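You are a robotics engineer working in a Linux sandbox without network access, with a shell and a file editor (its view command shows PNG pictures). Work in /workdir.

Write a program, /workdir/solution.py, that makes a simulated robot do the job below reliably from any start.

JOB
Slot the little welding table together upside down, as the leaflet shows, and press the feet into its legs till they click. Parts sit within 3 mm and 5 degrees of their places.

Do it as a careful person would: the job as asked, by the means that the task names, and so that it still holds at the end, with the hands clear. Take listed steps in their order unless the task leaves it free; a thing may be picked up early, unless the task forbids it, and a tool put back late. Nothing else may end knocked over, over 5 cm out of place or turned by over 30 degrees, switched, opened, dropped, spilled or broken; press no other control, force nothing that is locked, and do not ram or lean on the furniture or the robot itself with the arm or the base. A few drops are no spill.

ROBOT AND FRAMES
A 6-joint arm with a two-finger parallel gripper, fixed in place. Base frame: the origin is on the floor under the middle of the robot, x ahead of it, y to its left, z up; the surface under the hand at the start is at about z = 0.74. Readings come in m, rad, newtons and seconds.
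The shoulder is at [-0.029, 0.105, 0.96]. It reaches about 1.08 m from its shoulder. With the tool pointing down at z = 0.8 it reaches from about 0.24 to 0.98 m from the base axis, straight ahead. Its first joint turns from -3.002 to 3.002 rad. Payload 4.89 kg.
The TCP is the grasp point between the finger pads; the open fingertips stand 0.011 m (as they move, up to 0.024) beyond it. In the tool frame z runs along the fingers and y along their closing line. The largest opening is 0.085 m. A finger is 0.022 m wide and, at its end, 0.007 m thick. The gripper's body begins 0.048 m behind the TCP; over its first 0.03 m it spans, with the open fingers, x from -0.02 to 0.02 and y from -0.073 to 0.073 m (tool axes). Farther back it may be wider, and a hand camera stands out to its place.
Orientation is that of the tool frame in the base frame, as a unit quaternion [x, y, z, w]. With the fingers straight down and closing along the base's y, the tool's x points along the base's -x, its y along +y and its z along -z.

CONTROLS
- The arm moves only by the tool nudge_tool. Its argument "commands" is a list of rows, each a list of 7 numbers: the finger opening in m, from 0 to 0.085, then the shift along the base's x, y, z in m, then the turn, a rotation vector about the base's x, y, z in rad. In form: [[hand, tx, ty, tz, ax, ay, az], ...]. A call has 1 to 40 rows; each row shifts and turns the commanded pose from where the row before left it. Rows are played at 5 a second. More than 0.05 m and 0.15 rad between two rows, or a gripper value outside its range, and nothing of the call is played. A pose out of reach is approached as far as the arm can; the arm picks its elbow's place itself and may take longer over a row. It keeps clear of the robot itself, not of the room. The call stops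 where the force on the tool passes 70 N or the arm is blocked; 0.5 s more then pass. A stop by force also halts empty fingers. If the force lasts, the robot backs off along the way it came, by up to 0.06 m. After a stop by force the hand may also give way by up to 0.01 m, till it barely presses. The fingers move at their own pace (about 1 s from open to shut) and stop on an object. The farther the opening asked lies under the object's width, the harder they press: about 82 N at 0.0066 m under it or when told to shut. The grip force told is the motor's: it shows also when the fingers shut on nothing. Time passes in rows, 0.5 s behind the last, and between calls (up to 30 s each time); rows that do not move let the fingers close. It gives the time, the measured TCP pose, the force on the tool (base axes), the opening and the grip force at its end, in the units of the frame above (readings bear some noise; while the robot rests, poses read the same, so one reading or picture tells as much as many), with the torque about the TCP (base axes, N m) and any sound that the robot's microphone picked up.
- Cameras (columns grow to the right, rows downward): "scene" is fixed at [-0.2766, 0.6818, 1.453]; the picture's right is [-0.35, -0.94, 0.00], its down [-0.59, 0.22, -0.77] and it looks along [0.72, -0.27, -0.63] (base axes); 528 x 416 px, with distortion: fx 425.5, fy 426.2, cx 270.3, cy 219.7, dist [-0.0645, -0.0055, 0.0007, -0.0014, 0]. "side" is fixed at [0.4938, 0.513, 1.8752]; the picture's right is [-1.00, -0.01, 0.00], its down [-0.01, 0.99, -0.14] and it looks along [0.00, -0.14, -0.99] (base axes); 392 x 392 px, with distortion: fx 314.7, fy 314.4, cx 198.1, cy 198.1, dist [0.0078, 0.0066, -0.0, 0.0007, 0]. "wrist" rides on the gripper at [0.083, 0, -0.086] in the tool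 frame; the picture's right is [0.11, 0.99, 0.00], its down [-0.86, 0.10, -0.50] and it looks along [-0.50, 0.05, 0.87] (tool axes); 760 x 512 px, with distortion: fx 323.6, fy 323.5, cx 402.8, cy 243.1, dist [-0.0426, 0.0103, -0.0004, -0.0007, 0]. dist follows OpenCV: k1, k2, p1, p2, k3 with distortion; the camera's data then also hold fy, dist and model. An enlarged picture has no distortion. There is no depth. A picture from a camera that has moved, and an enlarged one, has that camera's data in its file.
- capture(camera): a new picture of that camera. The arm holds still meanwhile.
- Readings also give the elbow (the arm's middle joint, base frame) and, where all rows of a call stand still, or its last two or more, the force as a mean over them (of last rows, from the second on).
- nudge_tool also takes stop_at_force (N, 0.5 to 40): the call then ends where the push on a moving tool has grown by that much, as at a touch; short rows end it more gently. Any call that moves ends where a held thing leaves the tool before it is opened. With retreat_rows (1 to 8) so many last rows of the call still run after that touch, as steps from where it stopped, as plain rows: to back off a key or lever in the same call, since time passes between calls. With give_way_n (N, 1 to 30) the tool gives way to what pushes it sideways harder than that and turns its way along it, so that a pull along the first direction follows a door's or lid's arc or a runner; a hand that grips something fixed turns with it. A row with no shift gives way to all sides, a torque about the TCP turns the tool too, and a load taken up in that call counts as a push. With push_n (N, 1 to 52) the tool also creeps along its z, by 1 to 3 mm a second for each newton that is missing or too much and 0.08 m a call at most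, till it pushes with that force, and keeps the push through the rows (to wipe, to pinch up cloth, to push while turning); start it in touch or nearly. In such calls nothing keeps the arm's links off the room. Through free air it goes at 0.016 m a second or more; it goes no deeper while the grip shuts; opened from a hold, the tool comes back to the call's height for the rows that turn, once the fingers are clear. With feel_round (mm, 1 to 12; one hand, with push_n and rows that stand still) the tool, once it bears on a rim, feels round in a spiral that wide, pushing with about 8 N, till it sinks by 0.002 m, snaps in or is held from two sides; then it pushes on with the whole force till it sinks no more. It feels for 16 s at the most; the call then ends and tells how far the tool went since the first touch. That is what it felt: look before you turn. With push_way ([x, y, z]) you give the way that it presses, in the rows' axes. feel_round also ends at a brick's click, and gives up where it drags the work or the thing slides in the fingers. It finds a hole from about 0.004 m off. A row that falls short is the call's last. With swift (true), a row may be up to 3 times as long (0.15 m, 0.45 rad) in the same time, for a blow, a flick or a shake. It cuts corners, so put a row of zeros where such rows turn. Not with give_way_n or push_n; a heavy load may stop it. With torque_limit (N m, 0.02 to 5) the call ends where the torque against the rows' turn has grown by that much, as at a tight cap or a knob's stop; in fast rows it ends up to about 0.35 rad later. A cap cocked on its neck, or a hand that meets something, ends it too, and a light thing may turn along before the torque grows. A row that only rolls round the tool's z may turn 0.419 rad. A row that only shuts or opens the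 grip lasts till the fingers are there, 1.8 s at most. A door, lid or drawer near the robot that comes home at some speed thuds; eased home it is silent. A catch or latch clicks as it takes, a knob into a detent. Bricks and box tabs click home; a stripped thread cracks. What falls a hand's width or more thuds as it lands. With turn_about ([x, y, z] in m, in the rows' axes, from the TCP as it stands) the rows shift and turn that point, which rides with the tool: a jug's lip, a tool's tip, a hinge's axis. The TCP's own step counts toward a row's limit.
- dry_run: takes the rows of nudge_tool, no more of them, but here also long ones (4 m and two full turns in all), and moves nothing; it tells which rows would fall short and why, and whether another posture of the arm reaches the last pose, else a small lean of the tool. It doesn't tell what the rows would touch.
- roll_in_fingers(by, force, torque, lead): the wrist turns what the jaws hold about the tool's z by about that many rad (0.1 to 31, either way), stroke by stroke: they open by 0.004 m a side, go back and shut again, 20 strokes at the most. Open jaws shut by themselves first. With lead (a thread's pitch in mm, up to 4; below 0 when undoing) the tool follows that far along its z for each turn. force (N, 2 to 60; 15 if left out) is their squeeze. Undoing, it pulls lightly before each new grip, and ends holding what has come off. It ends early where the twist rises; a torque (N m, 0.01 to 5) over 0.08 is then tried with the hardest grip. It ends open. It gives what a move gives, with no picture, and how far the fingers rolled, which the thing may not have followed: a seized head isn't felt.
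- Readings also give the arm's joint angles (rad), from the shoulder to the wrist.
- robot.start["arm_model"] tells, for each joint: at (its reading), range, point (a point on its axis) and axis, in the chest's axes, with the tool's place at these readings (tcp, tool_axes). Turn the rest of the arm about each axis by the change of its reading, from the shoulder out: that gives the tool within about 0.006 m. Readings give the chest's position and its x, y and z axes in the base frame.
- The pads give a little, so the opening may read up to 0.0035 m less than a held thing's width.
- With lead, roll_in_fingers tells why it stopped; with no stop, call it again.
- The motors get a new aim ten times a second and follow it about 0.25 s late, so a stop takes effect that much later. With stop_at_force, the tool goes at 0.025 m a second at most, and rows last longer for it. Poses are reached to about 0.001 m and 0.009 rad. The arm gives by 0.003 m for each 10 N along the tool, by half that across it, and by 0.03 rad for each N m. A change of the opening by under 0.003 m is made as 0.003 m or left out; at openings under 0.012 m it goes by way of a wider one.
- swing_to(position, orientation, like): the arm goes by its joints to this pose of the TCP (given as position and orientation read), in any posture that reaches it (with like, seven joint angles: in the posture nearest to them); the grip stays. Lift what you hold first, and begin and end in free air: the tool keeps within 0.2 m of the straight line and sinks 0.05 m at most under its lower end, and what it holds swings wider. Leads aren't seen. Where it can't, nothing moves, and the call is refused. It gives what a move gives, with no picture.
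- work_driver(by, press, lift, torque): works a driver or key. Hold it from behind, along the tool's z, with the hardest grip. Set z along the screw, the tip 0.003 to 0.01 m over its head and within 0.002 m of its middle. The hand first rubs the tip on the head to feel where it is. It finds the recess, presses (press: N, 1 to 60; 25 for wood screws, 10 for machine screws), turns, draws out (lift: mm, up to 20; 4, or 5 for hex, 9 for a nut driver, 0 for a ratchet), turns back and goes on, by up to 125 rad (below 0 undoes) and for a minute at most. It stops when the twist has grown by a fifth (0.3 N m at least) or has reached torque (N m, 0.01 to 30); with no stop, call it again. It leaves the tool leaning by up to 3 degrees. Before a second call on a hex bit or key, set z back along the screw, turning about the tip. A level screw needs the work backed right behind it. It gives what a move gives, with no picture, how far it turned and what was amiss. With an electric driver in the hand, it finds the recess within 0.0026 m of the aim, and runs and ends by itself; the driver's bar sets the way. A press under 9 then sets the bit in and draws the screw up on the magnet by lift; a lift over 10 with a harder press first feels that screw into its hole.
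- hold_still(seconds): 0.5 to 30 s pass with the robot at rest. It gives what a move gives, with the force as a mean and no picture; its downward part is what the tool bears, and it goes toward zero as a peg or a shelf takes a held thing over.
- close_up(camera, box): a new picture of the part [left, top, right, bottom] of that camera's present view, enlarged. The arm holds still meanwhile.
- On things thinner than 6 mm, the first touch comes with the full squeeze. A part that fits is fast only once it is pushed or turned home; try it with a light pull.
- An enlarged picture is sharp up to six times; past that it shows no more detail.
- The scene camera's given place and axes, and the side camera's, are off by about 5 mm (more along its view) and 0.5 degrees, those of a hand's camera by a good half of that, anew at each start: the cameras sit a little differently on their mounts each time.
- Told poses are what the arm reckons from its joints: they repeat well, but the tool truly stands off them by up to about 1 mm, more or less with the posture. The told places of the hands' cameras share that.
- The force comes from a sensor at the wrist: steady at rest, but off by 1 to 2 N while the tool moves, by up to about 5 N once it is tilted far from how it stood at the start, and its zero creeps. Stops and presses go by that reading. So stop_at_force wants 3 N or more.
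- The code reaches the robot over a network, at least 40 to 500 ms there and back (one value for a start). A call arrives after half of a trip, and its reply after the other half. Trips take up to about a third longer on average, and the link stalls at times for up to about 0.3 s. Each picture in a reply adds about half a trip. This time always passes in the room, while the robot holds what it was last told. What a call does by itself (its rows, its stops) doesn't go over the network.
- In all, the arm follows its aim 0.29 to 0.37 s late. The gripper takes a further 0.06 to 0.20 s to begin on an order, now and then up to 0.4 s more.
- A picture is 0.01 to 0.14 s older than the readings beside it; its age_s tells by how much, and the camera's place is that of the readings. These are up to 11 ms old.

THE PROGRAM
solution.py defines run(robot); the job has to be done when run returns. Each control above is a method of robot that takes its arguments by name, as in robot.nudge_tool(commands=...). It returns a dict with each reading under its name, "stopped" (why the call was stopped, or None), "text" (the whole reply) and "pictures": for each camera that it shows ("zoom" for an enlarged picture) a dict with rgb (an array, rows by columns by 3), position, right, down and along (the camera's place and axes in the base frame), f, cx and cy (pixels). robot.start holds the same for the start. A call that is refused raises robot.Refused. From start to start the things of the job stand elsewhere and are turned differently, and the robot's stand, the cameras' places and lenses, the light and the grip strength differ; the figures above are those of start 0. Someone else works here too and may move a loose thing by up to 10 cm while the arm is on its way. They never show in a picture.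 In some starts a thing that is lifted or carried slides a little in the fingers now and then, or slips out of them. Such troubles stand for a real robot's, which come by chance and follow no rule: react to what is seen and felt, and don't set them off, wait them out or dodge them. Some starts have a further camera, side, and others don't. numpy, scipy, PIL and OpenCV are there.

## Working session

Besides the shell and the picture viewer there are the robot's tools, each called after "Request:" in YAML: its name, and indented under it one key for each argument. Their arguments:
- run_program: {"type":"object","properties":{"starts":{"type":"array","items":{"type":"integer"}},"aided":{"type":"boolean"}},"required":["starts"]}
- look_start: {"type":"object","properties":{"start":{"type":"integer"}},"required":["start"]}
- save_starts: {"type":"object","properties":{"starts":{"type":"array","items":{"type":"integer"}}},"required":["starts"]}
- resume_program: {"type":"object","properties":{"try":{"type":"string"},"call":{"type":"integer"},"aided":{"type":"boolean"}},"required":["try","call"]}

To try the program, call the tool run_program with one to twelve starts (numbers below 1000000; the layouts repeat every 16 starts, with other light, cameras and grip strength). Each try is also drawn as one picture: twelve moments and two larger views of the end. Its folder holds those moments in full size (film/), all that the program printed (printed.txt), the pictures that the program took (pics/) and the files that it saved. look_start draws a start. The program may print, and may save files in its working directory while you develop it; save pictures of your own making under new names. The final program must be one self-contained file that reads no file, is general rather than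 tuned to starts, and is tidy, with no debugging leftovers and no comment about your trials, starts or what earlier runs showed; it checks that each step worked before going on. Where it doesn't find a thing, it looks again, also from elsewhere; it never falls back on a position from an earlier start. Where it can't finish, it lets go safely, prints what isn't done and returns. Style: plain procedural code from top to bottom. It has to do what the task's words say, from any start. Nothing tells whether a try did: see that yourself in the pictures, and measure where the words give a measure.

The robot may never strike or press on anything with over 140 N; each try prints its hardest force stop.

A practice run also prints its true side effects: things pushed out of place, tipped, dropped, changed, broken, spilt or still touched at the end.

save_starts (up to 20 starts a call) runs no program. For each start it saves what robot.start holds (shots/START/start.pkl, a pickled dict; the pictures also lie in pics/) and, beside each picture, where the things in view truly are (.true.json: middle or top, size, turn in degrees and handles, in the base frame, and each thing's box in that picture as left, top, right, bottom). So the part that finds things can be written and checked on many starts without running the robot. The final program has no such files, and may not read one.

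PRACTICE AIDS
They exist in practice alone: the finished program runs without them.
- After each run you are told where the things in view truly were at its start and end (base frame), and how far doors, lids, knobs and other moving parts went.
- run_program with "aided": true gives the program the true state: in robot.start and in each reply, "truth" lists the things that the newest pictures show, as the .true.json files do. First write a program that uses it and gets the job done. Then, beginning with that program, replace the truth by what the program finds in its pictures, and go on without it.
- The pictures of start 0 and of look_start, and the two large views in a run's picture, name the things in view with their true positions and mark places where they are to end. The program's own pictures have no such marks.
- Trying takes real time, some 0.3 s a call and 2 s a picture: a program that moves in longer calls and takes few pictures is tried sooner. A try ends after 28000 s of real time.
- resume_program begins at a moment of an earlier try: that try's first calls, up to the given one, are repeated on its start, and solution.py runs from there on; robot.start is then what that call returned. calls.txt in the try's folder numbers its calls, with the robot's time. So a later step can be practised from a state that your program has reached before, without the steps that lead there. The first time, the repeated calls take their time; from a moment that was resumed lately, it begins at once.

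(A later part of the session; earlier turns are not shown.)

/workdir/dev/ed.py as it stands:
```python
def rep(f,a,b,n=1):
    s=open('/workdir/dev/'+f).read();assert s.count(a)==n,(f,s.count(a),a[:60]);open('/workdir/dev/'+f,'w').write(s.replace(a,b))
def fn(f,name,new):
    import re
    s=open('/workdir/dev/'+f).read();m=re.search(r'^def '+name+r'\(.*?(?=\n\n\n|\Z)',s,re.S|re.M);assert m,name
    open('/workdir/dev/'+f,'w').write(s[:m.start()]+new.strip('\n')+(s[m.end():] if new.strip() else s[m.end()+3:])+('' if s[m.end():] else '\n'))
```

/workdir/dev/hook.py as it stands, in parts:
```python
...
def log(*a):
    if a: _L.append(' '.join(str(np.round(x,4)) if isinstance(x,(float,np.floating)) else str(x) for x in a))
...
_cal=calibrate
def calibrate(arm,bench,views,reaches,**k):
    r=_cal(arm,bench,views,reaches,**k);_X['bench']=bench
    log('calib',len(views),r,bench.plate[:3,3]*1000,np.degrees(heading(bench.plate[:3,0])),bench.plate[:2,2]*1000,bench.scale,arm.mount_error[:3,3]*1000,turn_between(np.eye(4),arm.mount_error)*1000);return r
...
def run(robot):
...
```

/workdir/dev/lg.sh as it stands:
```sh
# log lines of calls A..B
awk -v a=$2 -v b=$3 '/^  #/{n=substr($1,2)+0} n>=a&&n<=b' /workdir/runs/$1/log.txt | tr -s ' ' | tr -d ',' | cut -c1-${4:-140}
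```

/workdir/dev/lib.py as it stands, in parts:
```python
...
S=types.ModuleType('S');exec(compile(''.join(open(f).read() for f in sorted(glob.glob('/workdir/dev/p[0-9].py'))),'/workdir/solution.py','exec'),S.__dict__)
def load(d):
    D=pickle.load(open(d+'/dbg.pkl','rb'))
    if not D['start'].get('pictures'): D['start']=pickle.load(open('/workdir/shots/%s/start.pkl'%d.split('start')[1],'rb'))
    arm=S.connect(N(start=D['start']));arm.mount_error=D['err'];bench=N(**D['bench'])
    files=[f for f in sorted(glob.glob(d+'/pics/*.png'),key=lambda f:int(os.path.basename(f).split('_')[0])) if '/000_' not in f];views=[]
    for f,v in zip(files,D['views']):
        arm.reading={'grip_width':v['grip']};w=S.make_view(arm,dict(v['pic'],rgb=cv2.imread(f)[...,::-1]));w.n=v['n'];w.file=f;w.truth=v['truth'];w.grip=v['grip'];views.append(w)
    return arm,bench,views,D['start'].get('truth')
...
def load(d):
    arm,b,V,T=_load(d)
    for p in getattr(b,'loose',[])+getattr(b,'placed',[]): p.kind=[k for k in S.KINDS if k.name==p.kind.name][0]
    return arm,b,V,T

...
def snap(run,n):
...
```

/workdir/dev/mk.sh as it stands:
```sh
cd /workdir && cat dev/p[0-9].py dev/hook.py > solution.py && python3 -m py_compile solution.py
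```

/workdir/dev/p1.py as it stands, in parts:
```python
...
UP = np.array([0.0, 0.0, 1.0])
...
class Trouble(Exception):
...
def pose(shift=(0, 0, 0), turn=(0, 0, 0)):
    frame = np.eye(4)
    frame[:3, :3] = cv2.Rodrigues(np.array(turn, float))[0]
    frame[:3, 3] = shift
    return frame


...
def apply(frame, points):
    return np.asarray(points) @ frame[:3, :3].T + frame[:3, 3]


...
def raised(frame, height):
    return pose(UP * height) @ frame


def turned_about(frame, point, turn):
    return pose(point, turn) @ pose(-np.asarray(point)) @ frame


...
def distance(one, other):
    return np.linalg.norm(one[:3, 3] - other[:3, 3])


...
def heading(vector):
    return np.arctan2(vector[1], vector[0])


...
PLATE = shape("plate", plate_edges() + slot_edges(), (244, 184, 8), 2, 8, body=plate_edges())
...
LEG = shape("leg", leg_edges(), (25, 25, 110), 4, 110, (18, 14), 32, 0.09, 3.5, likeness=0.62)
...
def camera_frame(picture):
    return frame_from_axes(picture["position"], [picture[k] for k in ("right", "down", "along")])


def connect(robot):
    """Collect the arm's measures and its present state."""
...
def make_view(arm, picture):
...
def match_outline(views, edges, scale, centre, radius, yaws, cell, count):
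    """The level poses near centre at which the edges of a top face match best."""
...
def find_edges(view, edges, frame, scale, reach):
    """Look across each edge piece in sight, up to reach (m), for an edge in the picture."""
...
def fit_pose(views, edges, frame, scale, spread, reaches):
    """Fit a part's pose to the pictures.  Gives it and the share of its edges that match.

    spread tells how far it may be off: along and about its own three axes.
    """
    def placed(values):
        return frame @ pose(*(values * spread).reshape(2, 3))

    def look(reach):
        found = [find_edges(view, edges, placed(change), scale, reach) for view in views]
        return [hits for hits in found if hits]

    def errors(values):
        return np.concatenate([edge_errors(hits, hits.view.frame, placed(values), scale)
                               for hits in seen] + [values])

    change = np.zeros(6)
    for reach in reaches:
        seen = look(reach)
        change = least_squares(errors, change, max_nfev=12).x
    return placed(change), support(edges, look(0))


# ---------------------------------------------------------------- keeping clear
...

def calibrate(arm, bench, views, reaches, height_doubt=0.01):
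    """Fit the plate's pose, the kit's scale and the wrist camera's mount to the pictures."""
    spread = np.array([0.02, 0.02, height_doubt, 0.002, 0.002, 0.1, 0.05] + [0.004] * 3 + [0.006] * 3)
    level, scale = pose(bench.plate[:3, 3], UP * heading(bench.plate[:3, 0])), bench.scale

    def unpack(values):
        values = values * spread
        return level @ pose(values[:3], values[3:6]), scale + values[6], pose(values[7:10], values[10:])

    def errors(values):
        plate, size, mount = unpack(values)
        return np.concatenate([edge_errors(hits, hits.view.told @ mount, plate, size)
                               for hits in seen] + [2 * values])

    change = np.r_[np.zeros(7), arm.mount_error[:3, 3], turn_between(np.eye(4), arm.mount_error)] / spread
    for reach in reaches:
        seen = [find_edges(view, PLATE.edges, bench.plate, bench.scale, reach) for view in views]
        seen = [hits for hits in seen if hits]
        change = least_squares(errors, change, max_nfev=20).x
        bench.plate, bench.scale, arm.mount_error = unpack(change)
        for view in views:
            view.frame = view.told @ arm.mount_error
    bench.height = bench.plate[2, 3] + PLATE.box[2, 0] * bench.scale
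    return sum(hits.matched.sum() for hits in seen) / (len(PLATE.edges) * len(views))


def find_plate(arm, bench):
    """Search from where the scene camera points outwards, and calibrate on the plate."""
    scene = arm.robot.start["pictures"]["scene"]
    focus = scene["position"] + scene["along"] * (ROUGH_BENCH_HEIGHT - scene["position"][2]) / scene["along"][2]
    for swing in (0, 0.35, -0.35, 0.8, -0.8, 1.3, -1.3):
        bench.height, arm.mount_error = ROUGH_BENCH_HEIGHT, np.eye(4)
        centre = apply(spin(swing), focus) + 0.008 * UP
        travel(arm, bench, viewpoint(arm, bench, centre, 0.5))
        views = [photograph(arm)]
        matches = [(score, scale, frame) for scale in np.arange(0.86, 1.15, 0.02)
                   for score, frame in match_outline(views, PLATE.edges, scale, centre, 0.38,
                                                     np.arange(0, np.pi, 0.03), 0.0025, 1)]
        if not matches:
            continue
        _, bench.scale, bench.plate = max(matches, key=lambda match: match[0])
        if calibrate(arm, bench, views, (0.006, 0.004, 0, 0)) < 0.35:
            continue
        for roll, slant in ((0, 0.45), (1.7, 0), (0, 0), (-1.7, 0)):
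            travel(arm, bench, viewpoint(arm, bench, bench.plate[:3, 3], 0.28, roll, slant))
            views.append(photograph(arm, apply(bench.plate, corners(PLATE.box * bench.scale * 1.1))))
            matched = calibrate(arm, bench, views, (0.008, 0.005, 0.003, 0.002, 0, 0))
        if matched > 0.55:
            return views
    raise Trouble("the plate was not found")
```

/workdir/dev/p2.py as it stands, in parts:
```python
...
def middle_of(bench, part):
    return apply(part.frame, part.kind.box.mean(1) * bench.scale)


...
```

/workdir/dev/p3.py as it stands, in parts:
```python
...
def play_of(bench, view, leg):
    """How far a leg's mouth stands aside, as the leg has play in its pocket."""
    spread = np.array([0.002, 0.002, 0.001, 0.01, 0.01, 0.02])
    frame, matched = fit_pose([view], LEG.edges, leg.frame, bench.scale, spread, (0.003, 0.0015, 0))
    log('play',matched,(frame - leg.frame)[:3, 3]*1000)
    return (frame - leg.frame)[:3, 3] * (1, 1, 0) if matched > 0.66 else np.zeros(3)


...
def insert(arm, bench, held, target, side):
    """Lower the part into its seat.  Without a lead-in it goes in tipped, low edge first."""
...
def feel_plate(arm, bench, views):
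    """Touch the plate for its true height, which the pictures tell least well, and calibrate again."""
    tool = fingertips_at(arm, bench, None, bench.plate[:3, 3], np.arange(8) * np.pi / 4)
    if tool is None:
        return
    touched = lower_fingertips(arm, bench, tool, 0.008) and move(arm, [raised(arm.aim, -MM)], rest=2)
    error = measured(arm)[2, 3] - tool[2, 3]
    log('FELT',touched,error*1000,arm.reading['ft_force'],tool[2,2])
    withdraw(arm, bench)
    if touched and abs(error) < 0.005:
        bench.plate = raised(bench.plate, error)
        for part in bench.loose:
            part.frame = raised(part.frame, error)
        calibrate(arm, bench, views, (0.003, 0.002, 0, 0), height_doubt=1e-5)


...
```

View /workdir/dev/a.png

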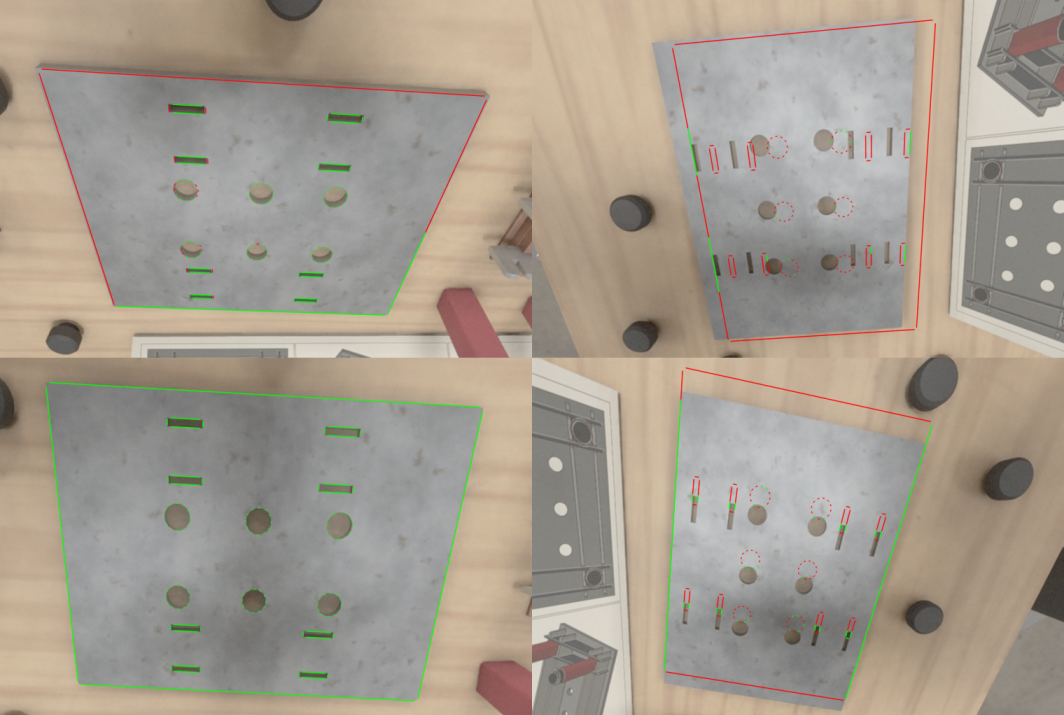

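```bash
cd /workdir/dev; cp p1.py bak7_p1.txt; cat > /tmp/e.py <<'E'
import sys; sys.path.insert(0,'/workdir/dev')
from ed import *
rep('p1.py','''def calibrate(arm, bench, views, reaches, height_doubt=0.01):
    """Fit the plate's pose, the kit's scale and the wrist camera's mount to the pictures."""
''','''def plate_as_seen(bench, view):
    """Where the plate seems to lie in one picture, however the camera sits on its mount."""
    yaws = heading(bench.plate[:3, 0]) + np.linspace(-0.04, 0.04, 9)
    matches = match_outline([view], PLATE.edges, bench.scale, bench.plate[:3, 3], 0.22, yaws, 0.002, 1)
    return matches[0][1] if matches else bench.plate


def calibrate(arm, bench, views, height_doubt=0.01):
    """Fit the plate's pose, the kit's scale and the wrist camera's mount to the pictures.

    Gives the share of the plate's edges that match in the worst picture.
    """
''')
rep('p1.py','''    for reach in reaches:
        seen = [find_edges(view, PLATE.edges, bench.plate, bench.scale, reach) for view in views]
        seen = [hits for hits in seen if hits]
        change = least_squares(errors, change, max_nfev=20).x
        bench.plate, bench.scale, arm.mount_error = unpack(change)
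''','''    plates = [plate_as_seen(bench, view) for view in views]
    for reach in (0.008, 0.005, 0.003, 0.002, 0, 0):
        seen = [find_edges(view, PLATE.edges, plate, bench.scale, reach) for view, plate in zip(views, plates)]
        seen = [hits for hits in seen if hits]
        change = least_squares(errors, change, max_nfev=20).x
        bench.plate, bench.scale, arm.mount_error = unpack(change)
        plates = [bench.plate] * len(views)
''')
rep('p1.py','''    return sum(hits.matched.sum() for hits in seen) / (len(PLATE.edges) * len(views))''',
'''    return min((hits.matched.sum() for hits in seen), default=0) / len(PLATE.edges)''')
rep('p1.py','calibrate(arm, bench, views, (0.006, 0.004, 0, 0))','calibrate(arm, bench, views)')
rep('p1.py','calibrate(arm, bench, views, (0.008, 0.005, 0.003, 0.002, 0, 0))','calibrate(arm, bench, views)')
rep('p3.py','calibrate(arm, bench, views, (0.003, 0.002, 0, 0), height_doubt=1e-5)','calibrate(arm, bench, views, height_doubt=1e-5)')
rep('hook.py','def calibrate(arm,bench,views,reaches,**k):\n    r=_cal(arm,bench,views,reaches,**k)','def calibrate(arm,bench,views,**k):\n    r=_cal(arm,bench,views,**k)')
E
python3 /tmp/e.py
cat > b3.py <<'E'
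"""b3.py SIGMA: calibration on saved runs with extra mount error"""
import os;os.environ['OMP_NUM_THREADS']=os.environ['OPENBLAS_NUM_THREADS']='1'
from lib import *
from multiprocessing import Pool
cv2.setNumThreads(1)
sg=float(sys.argv[1])
def one(d):
    try:
        D=pickle.load(open(d+'/dbg.pkl','rb'))
        if 'scene' not in D['start'].get('pictures',{}) or [v['n'] for v in D['views'][:5]]!=[2,4,6,8,10]: return None
    except Exception: return None
    arm=S.connect(N(start=D['start']))
    files=[f for f in sorted(glob.glob(d+'/pics/*.png'),key=lambda f:int(os.path.basename(f).split('_')[0])) if '/000_' not in f][:5]
    if len(files)<5: return None
    R=np.random.default_rng(int(d.split('start')[1]));E=S.pose(R.normal(size=3)*[.003,.003,.004]*sg,R.normal(size=3)*.005*sg);dz=R.uniform(-.005,.005)*sg
    P=[]
    for f,v in zip(files,D['views']):
        p=dict(v['pic'],rgb=cv2.imread(f)[...,::-1]);F=S.raised(S.camera_frame(p)@E,dz)
        p.update(position=F[:3,3],right=F[:3,0],down=F[:3,1],along=F[:3,2]);P.append(p)
    arm.reading=dict(D['start']);S.travel=lambda *a:None;S.viewpoint=lambda *a:None
    S.photograph=lambda arm,pts=None:S.make_view(arm,P.pop(0))
    b=N(height=.74,scale=1,plate=np.eye(4));M=[]
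    if not hasattr(S,'c0'): S.c0=S.calibrate
    S.calibrate=lambda *a:M.append(S.c0(*a)) or M[-1]
    try: S.find_plate(arm,b)
    except Exception as e: return 0,d[14:],M,0
    return M[-1],d[14:],M,np.linalg.norm((E@arm.mount_error)[:3,3])*1000
if __name__=='__main__':
    ds={}
    for d in sorted(glob.glob('/workdir/runs/*_start*')):
        if os.path.exists(d+'/dbg.pkl') and os.path.exists(d+'/pics/002_wrist.png'): ds[d.split('start')[1]]=d
    R=sorted(r for r in Pool(2).map(one,list(ds.values()),1) if r)
    print(len(R),'runs; first-view min',np.sort([r[2][0] for r in R])[:5],'mount',np.sort([r[3] for r in R])[-6:])
    for r in R[:6]: print(r[1],np.array(r[2]))
E
time python3 b3.py 0; python3 b3.py 1.5
```

```text
75 runs; first-view min [0.82 0.85 0.92 0.94 0.95] mount [ 6.21  6.49  6.5   7.11  9.6  12.1 ]
031_start214 [0.82 0.82 0.82 0.82 0.82]
031_start212 [0.85 0.85 0.85 0.85 0.85]
038_start328 [0.92 0.9  0.9  0.89 0.86]
015_start0 [1.   0.91 0.91 0.88 0.88]
023_start106 [1.   0.97 0.92 0.92 0.92]
019_start13 [0.99 0.99 0.93 0.93 0.93]
75 runs; first-view min [0.82 0.85 0.92 0.94 0.95] mount [ 6.41  6.65  7.15  7.32  9.54 12.  ]
031_start214 [0.82 0.82 0.82 0.82 0.82]
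031_start212 [0.85 0.85 0.85 0.85 0.85]
038_start328 [0.92 0.9  0.9  0.89 0.88]
015_start0 [1.   0.91 0.91 0.88 0.88]
019_start13 [0.99 0.99 0.93 0.93 0.91]
023_start106 [1.   0.97 0.92 0.92 0.92]
real	2m29.488s
user	4m49.495s
sys	0m1.071s
```

```bash
cd /workdir/dev; python3 - <<'E'
from ed import *
rep('p1.py','calibrate(arm, bench, views) < 0.35','calibrate(arm, bench, views) < 0.55')
E
python3 b3.py 3; sh mk.sh; sh lg.sh 040_start345 335 392 120 | grep -v '^ #' | head -50
```

```text
75 runs; first-view min [0.82 0.85 0.92 0.94 0.95] mount [ 6.78  6.83  7.54  7.8   9.48 11.91]
031_start214 [0.82 0.82 0.82 0.82 0.82]
031_start212 [0.85 0.85 0.85 0.85 0.85]
019_start13 [0.99 0.52 0.93 0.93 0.87]
015_start0 [1.   0.91 0.91 0.88 0.88]
038_start328 [0.92 0.9  0.9  0.89 0.88]
023_start106 [1.   0.97 0.92 0.92 0.92]
look 0.9206 [ 0.06 -0.05 0.34]
carry foot 0.1793 -0.05
inhand 1.1012 [ 0.27 0.36 -0.25] [-0.84 -6.58 -0. ] T [-0.8 -0.6 1.2 0. ]
play 0.65 [-0.04 -0.49 0.22]
pushed 0 0 8.0545
inhand 1.1256 [ 0.09 -0. 0.04] [-0.55 4.4 0. ] T [-1.1 -0.8 0.9 1. ]
play 0.6 [-0.23 -0.32 0.45]
pushed 0 0 7.897
inhand 1.1024 [0.32 0.02 0.01] [-0.53 27.92 0.01] T [-0.7 -0.4 0.9 2. ]
play 0.675 [-0.25 -0.69 0.04]
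pushed 0 0 8.0255
inhand 1.0818 [0.44 0.05 0.05] [-0.65 36.88 0.01] T [-0.5 -1. 1. 3. ]
play 0.65 [-0.31 -0.35 0.4 ]
pushed 0 0 7.9276
inhand 1.1045 [-0. -0. -0.01] [-1.23 5.92 0. ] T [-0.8 -0.4 0.6 1. ]
play 0.775 [-1.25 -1.14 -0.06]
pushed 0 0 0.1342
click [-0.4 -0.6 0.4]
look 0.8065 [-0.02 2.21 0.16]
plate 0.8125 [-0.7 0.67 0. ] 1.1182
CHECK 0.8777 [-0.04 2.04 0.93] [0.9 2. 1. 0. ]
NEWLEG [0.5 0.53 0.84] 0.6573 0
PLAN foot [ 1.98 756.79 505.96 756.23 0. 0. ]
look 0.8095 [-0.87 -0.56 -0.04]
```

```bash
cd /workdir/dev; cat > t29.py <<'E'
import os;os.environ['OMP_NUM_THREADS']=os.environ['OPENBLAS_NUM_THREADS']='1'
from lib import *
from multiprocessing import Pool
import re
from itertools import product
def one(run):
    L=open(f'/workdir/runs/{run}/log.txt').read().split('\n');n=0;out=[]
    for i,l in enumerate(L):
        m=re.match(r'  #(\d+)',l)
        if m: n=int(m[1])
        if l.startswith('play'):
            pushed=next((float(x.split()[-1]) for x in L[i:i+8] if x.startswith('pushed')),99)
            arm,b,views=snap(run,n);v=views(n,n)[0]
            leg=min((p for p in b.placed if p.kind is S.LEG),key=lambda p:S.distance(p.frame,v.tool))
            T=[t for t in v.truth or [] if 'leg' in t['name']];c=S.middle_of(b,leg)
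            t=min(T,key=lambda t:np.linalg.norm(t['centre']-c));tr=(t['centre']-c)[:2]*1000
            sp=np.array([0.002, 0.002, 0.001, 0.01, 0.01, 0.02])
            f0,m0=S.fit_pose([v],S.LEG.edges,leg.frame,b.scale,sp,(0.003,0.0015,0))
            base=S.apply(leg.frame,S.UP*S.LEG.box[2,0]*b.scale*1.5)
            fits=[S.fit_pose([v],S.LEG.edges,S.turned_about(leg.frame,base,(x,y,0)),b.scale,sp*[1,1,.5,1,1,1],(0.0015,0)) for x,y in product((0,-.009,.009),repeat=2)]
            f1,m1=max(fits,key=lambda f:f[1])
            out.append((run[9:],n,pushed,tr,m0,(f0-leg.frame)[:2,3]*1000,m1,(f1-leg.frame)[:2,3]*1000))
    return out
if __name__=='__main__':
    runs=[os.path.basename(d) for r in ('037','038','040') for d in sorted(glob.glob(f'/workdir/runs/{r}_*')) if os.path.exists(d+'/pics/002_wrist.png')]
    R=sum(Pool(2).map(one,runs,1),[]);pickle.dump(R,open('/tmp/play.pkl','wb'))
    print(len(R),'failed pushes',sum(r[2]>4 for r in R))
    tr=np.array([r[3] for r in R]);a=np.array([r[5]*(r[4]>.66) for r in R]);c=np.array([r[7]*(r[6]>.66) for r in R])
    for name,x in (('none',0*a),('old',a),('new',c)):
        e=np.linalg.norm(x-1.3*tr,axis=1);print(name,np.percentile(e,[50,75,90,97,100]))
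    print(np.percentile([r[4] for r in R],[5,25,50]),np.percentile([r[6] for r in R],[5,25,50]))
    np.set_printoptions(precision=1)
    for r in [r for r in R if r[2]>4 or np.linalg.norm(r[5]-r[7])>1][:32]: print(r[0],r[1],round(r[2]),r[3],'%.2f'%r[4],r[5],'%.2f'%r[6],r[7])
E
python3 t29.py
```

```text
110 failed pushes 6
none [1.27 1.76 2.32 2.93 3.77]
old [1.15 1.58 1.97 2.49 2.75]
new [1.04 1.4  1.84 2.34 2.7 ]
[0.62 0.68 0.73] [0.68 0.72 0.75]
311 450 1 [-0.  -0.1] 0.61 [-0.1  0.8] 0.76 [-0.6 -0.4]
311 496 0 [ 0.3 -0.3] 0.68 [0.5 1.3] 0.75 [0.  0.2]
311 543 1 [ 0.9 -0.2] 0.63 [1.1 1.1] 0.73 [ 0.5 -0.3]
325 459 1 [-1.2 -0.2] 0.60 [ 0.9 -0.5] 0.78 [-0.6 -0.6]
327 371 2 [0.3 0.8] 0.66 [0.4 1.6] 0.70 [-0.1  0.3]
327 466 2 [ 1.  -0.5] 0.70 [0.7 0.8] 0.72 [ 0.1 -0.5]
329 340 8 [-0.2  0.1] 0.68 [1.4 0.9] 0.72 [0.2 0.1]
334 387 0 [-0.9 -0.1] 0.60 [ 0.7 -1.5] 0.72 [-0.8 -1.3]
334 407 0 [-0.4  0.3] 0.65 [ 0.7 -1.4] 0.70 [-0.8 -1.2]
341 399 7 [ 0.4 -2.1] 0.62 [ 2.1 -0.3] 0.79 [ 0.3 -0.4]
343 380 4 [ 0.7 -0.7] 0.68 [0.7 0.6] 0.72 [ 0.1 -0.8]
343 469 1 [-0.1 -0.7] 0.65 [-0.4  1.1] 0.80 [-1.1 -0.4]
345 345 8 [-1.2 -0.3] 0.65 [-0.  -0.5] 0.69 [-1.3 -1.3]
345 350 8 [-1.2 -0.3] 0.60 [-0.2 -0.3] 0.72 [-1.5 -1.2]
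345 355 8 [-1.2 -0.3] 0.68 [-0.2 -0.7] 0.74 [-1.5 -1.6]
345 360 8 [-1.2 -0.3] 0.65 [-0.3 -0.4] 0.82 [-1.6 -1.2]
345 400 2 [ 0.2 -1.6] 0.68 [ 1.8 -1. ] 0.78 [ 0.6 -1.9]
348 350 1 [1.9 0.3] 0.60 [ 0.  -0.3] 0.68 [1.6 0.8]
349 343 0 [-1.1 -0.1] 0.73 [0.4 0.9] 0.80 [-0.6 -0.4]
```

```bash
cd /workdir/dev; python3 - <<'E'
from ed import *
fn('p3.py','play_of','''def play_of(bench, view, leg):
    """How far a leg's mouth stands aside, as the leg has play in its pocket."""
    spread, pivot = np.array([0.002, 0.002, 0.0005, 0.01, 0.01, 0.02]), apply(leg.frame, -0.165 * UP)
    guesses = [turned_about(leg.frame, pivot, (x, y, 0)) for x, y in product((0, -0.009, 0.009), repeat=2)]
    frame, matched = max((fit_pose([view], LEG.edges, guess, bench.scale, spread, (0.0015, 0)) for guess in guesses),
                         key=lambda fit: fit[1])
    log('play',matched,(frame - leg.frame)[:3, 3]*1000)
    return (frame - leg.frame)[:3, 3] * (1, 1, 0) if matched > 0.66 else np.zeros(3)
''')
E
sh mk.sh; grep -n -A12 '^def play_of' p3.py | tail -6 | cut -c1-60
```

```text
477-    return (frame - leg.frame)[:3, 3] * (1, 1, 0) if mat
478-
479-
480-def grip_afresh(arm, bench, held, target, ledge):
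481-    """Stand a part beside its seat, let it settle betwe
482-    beside = ledge + UP * held.kind.depth * bench.scale
```

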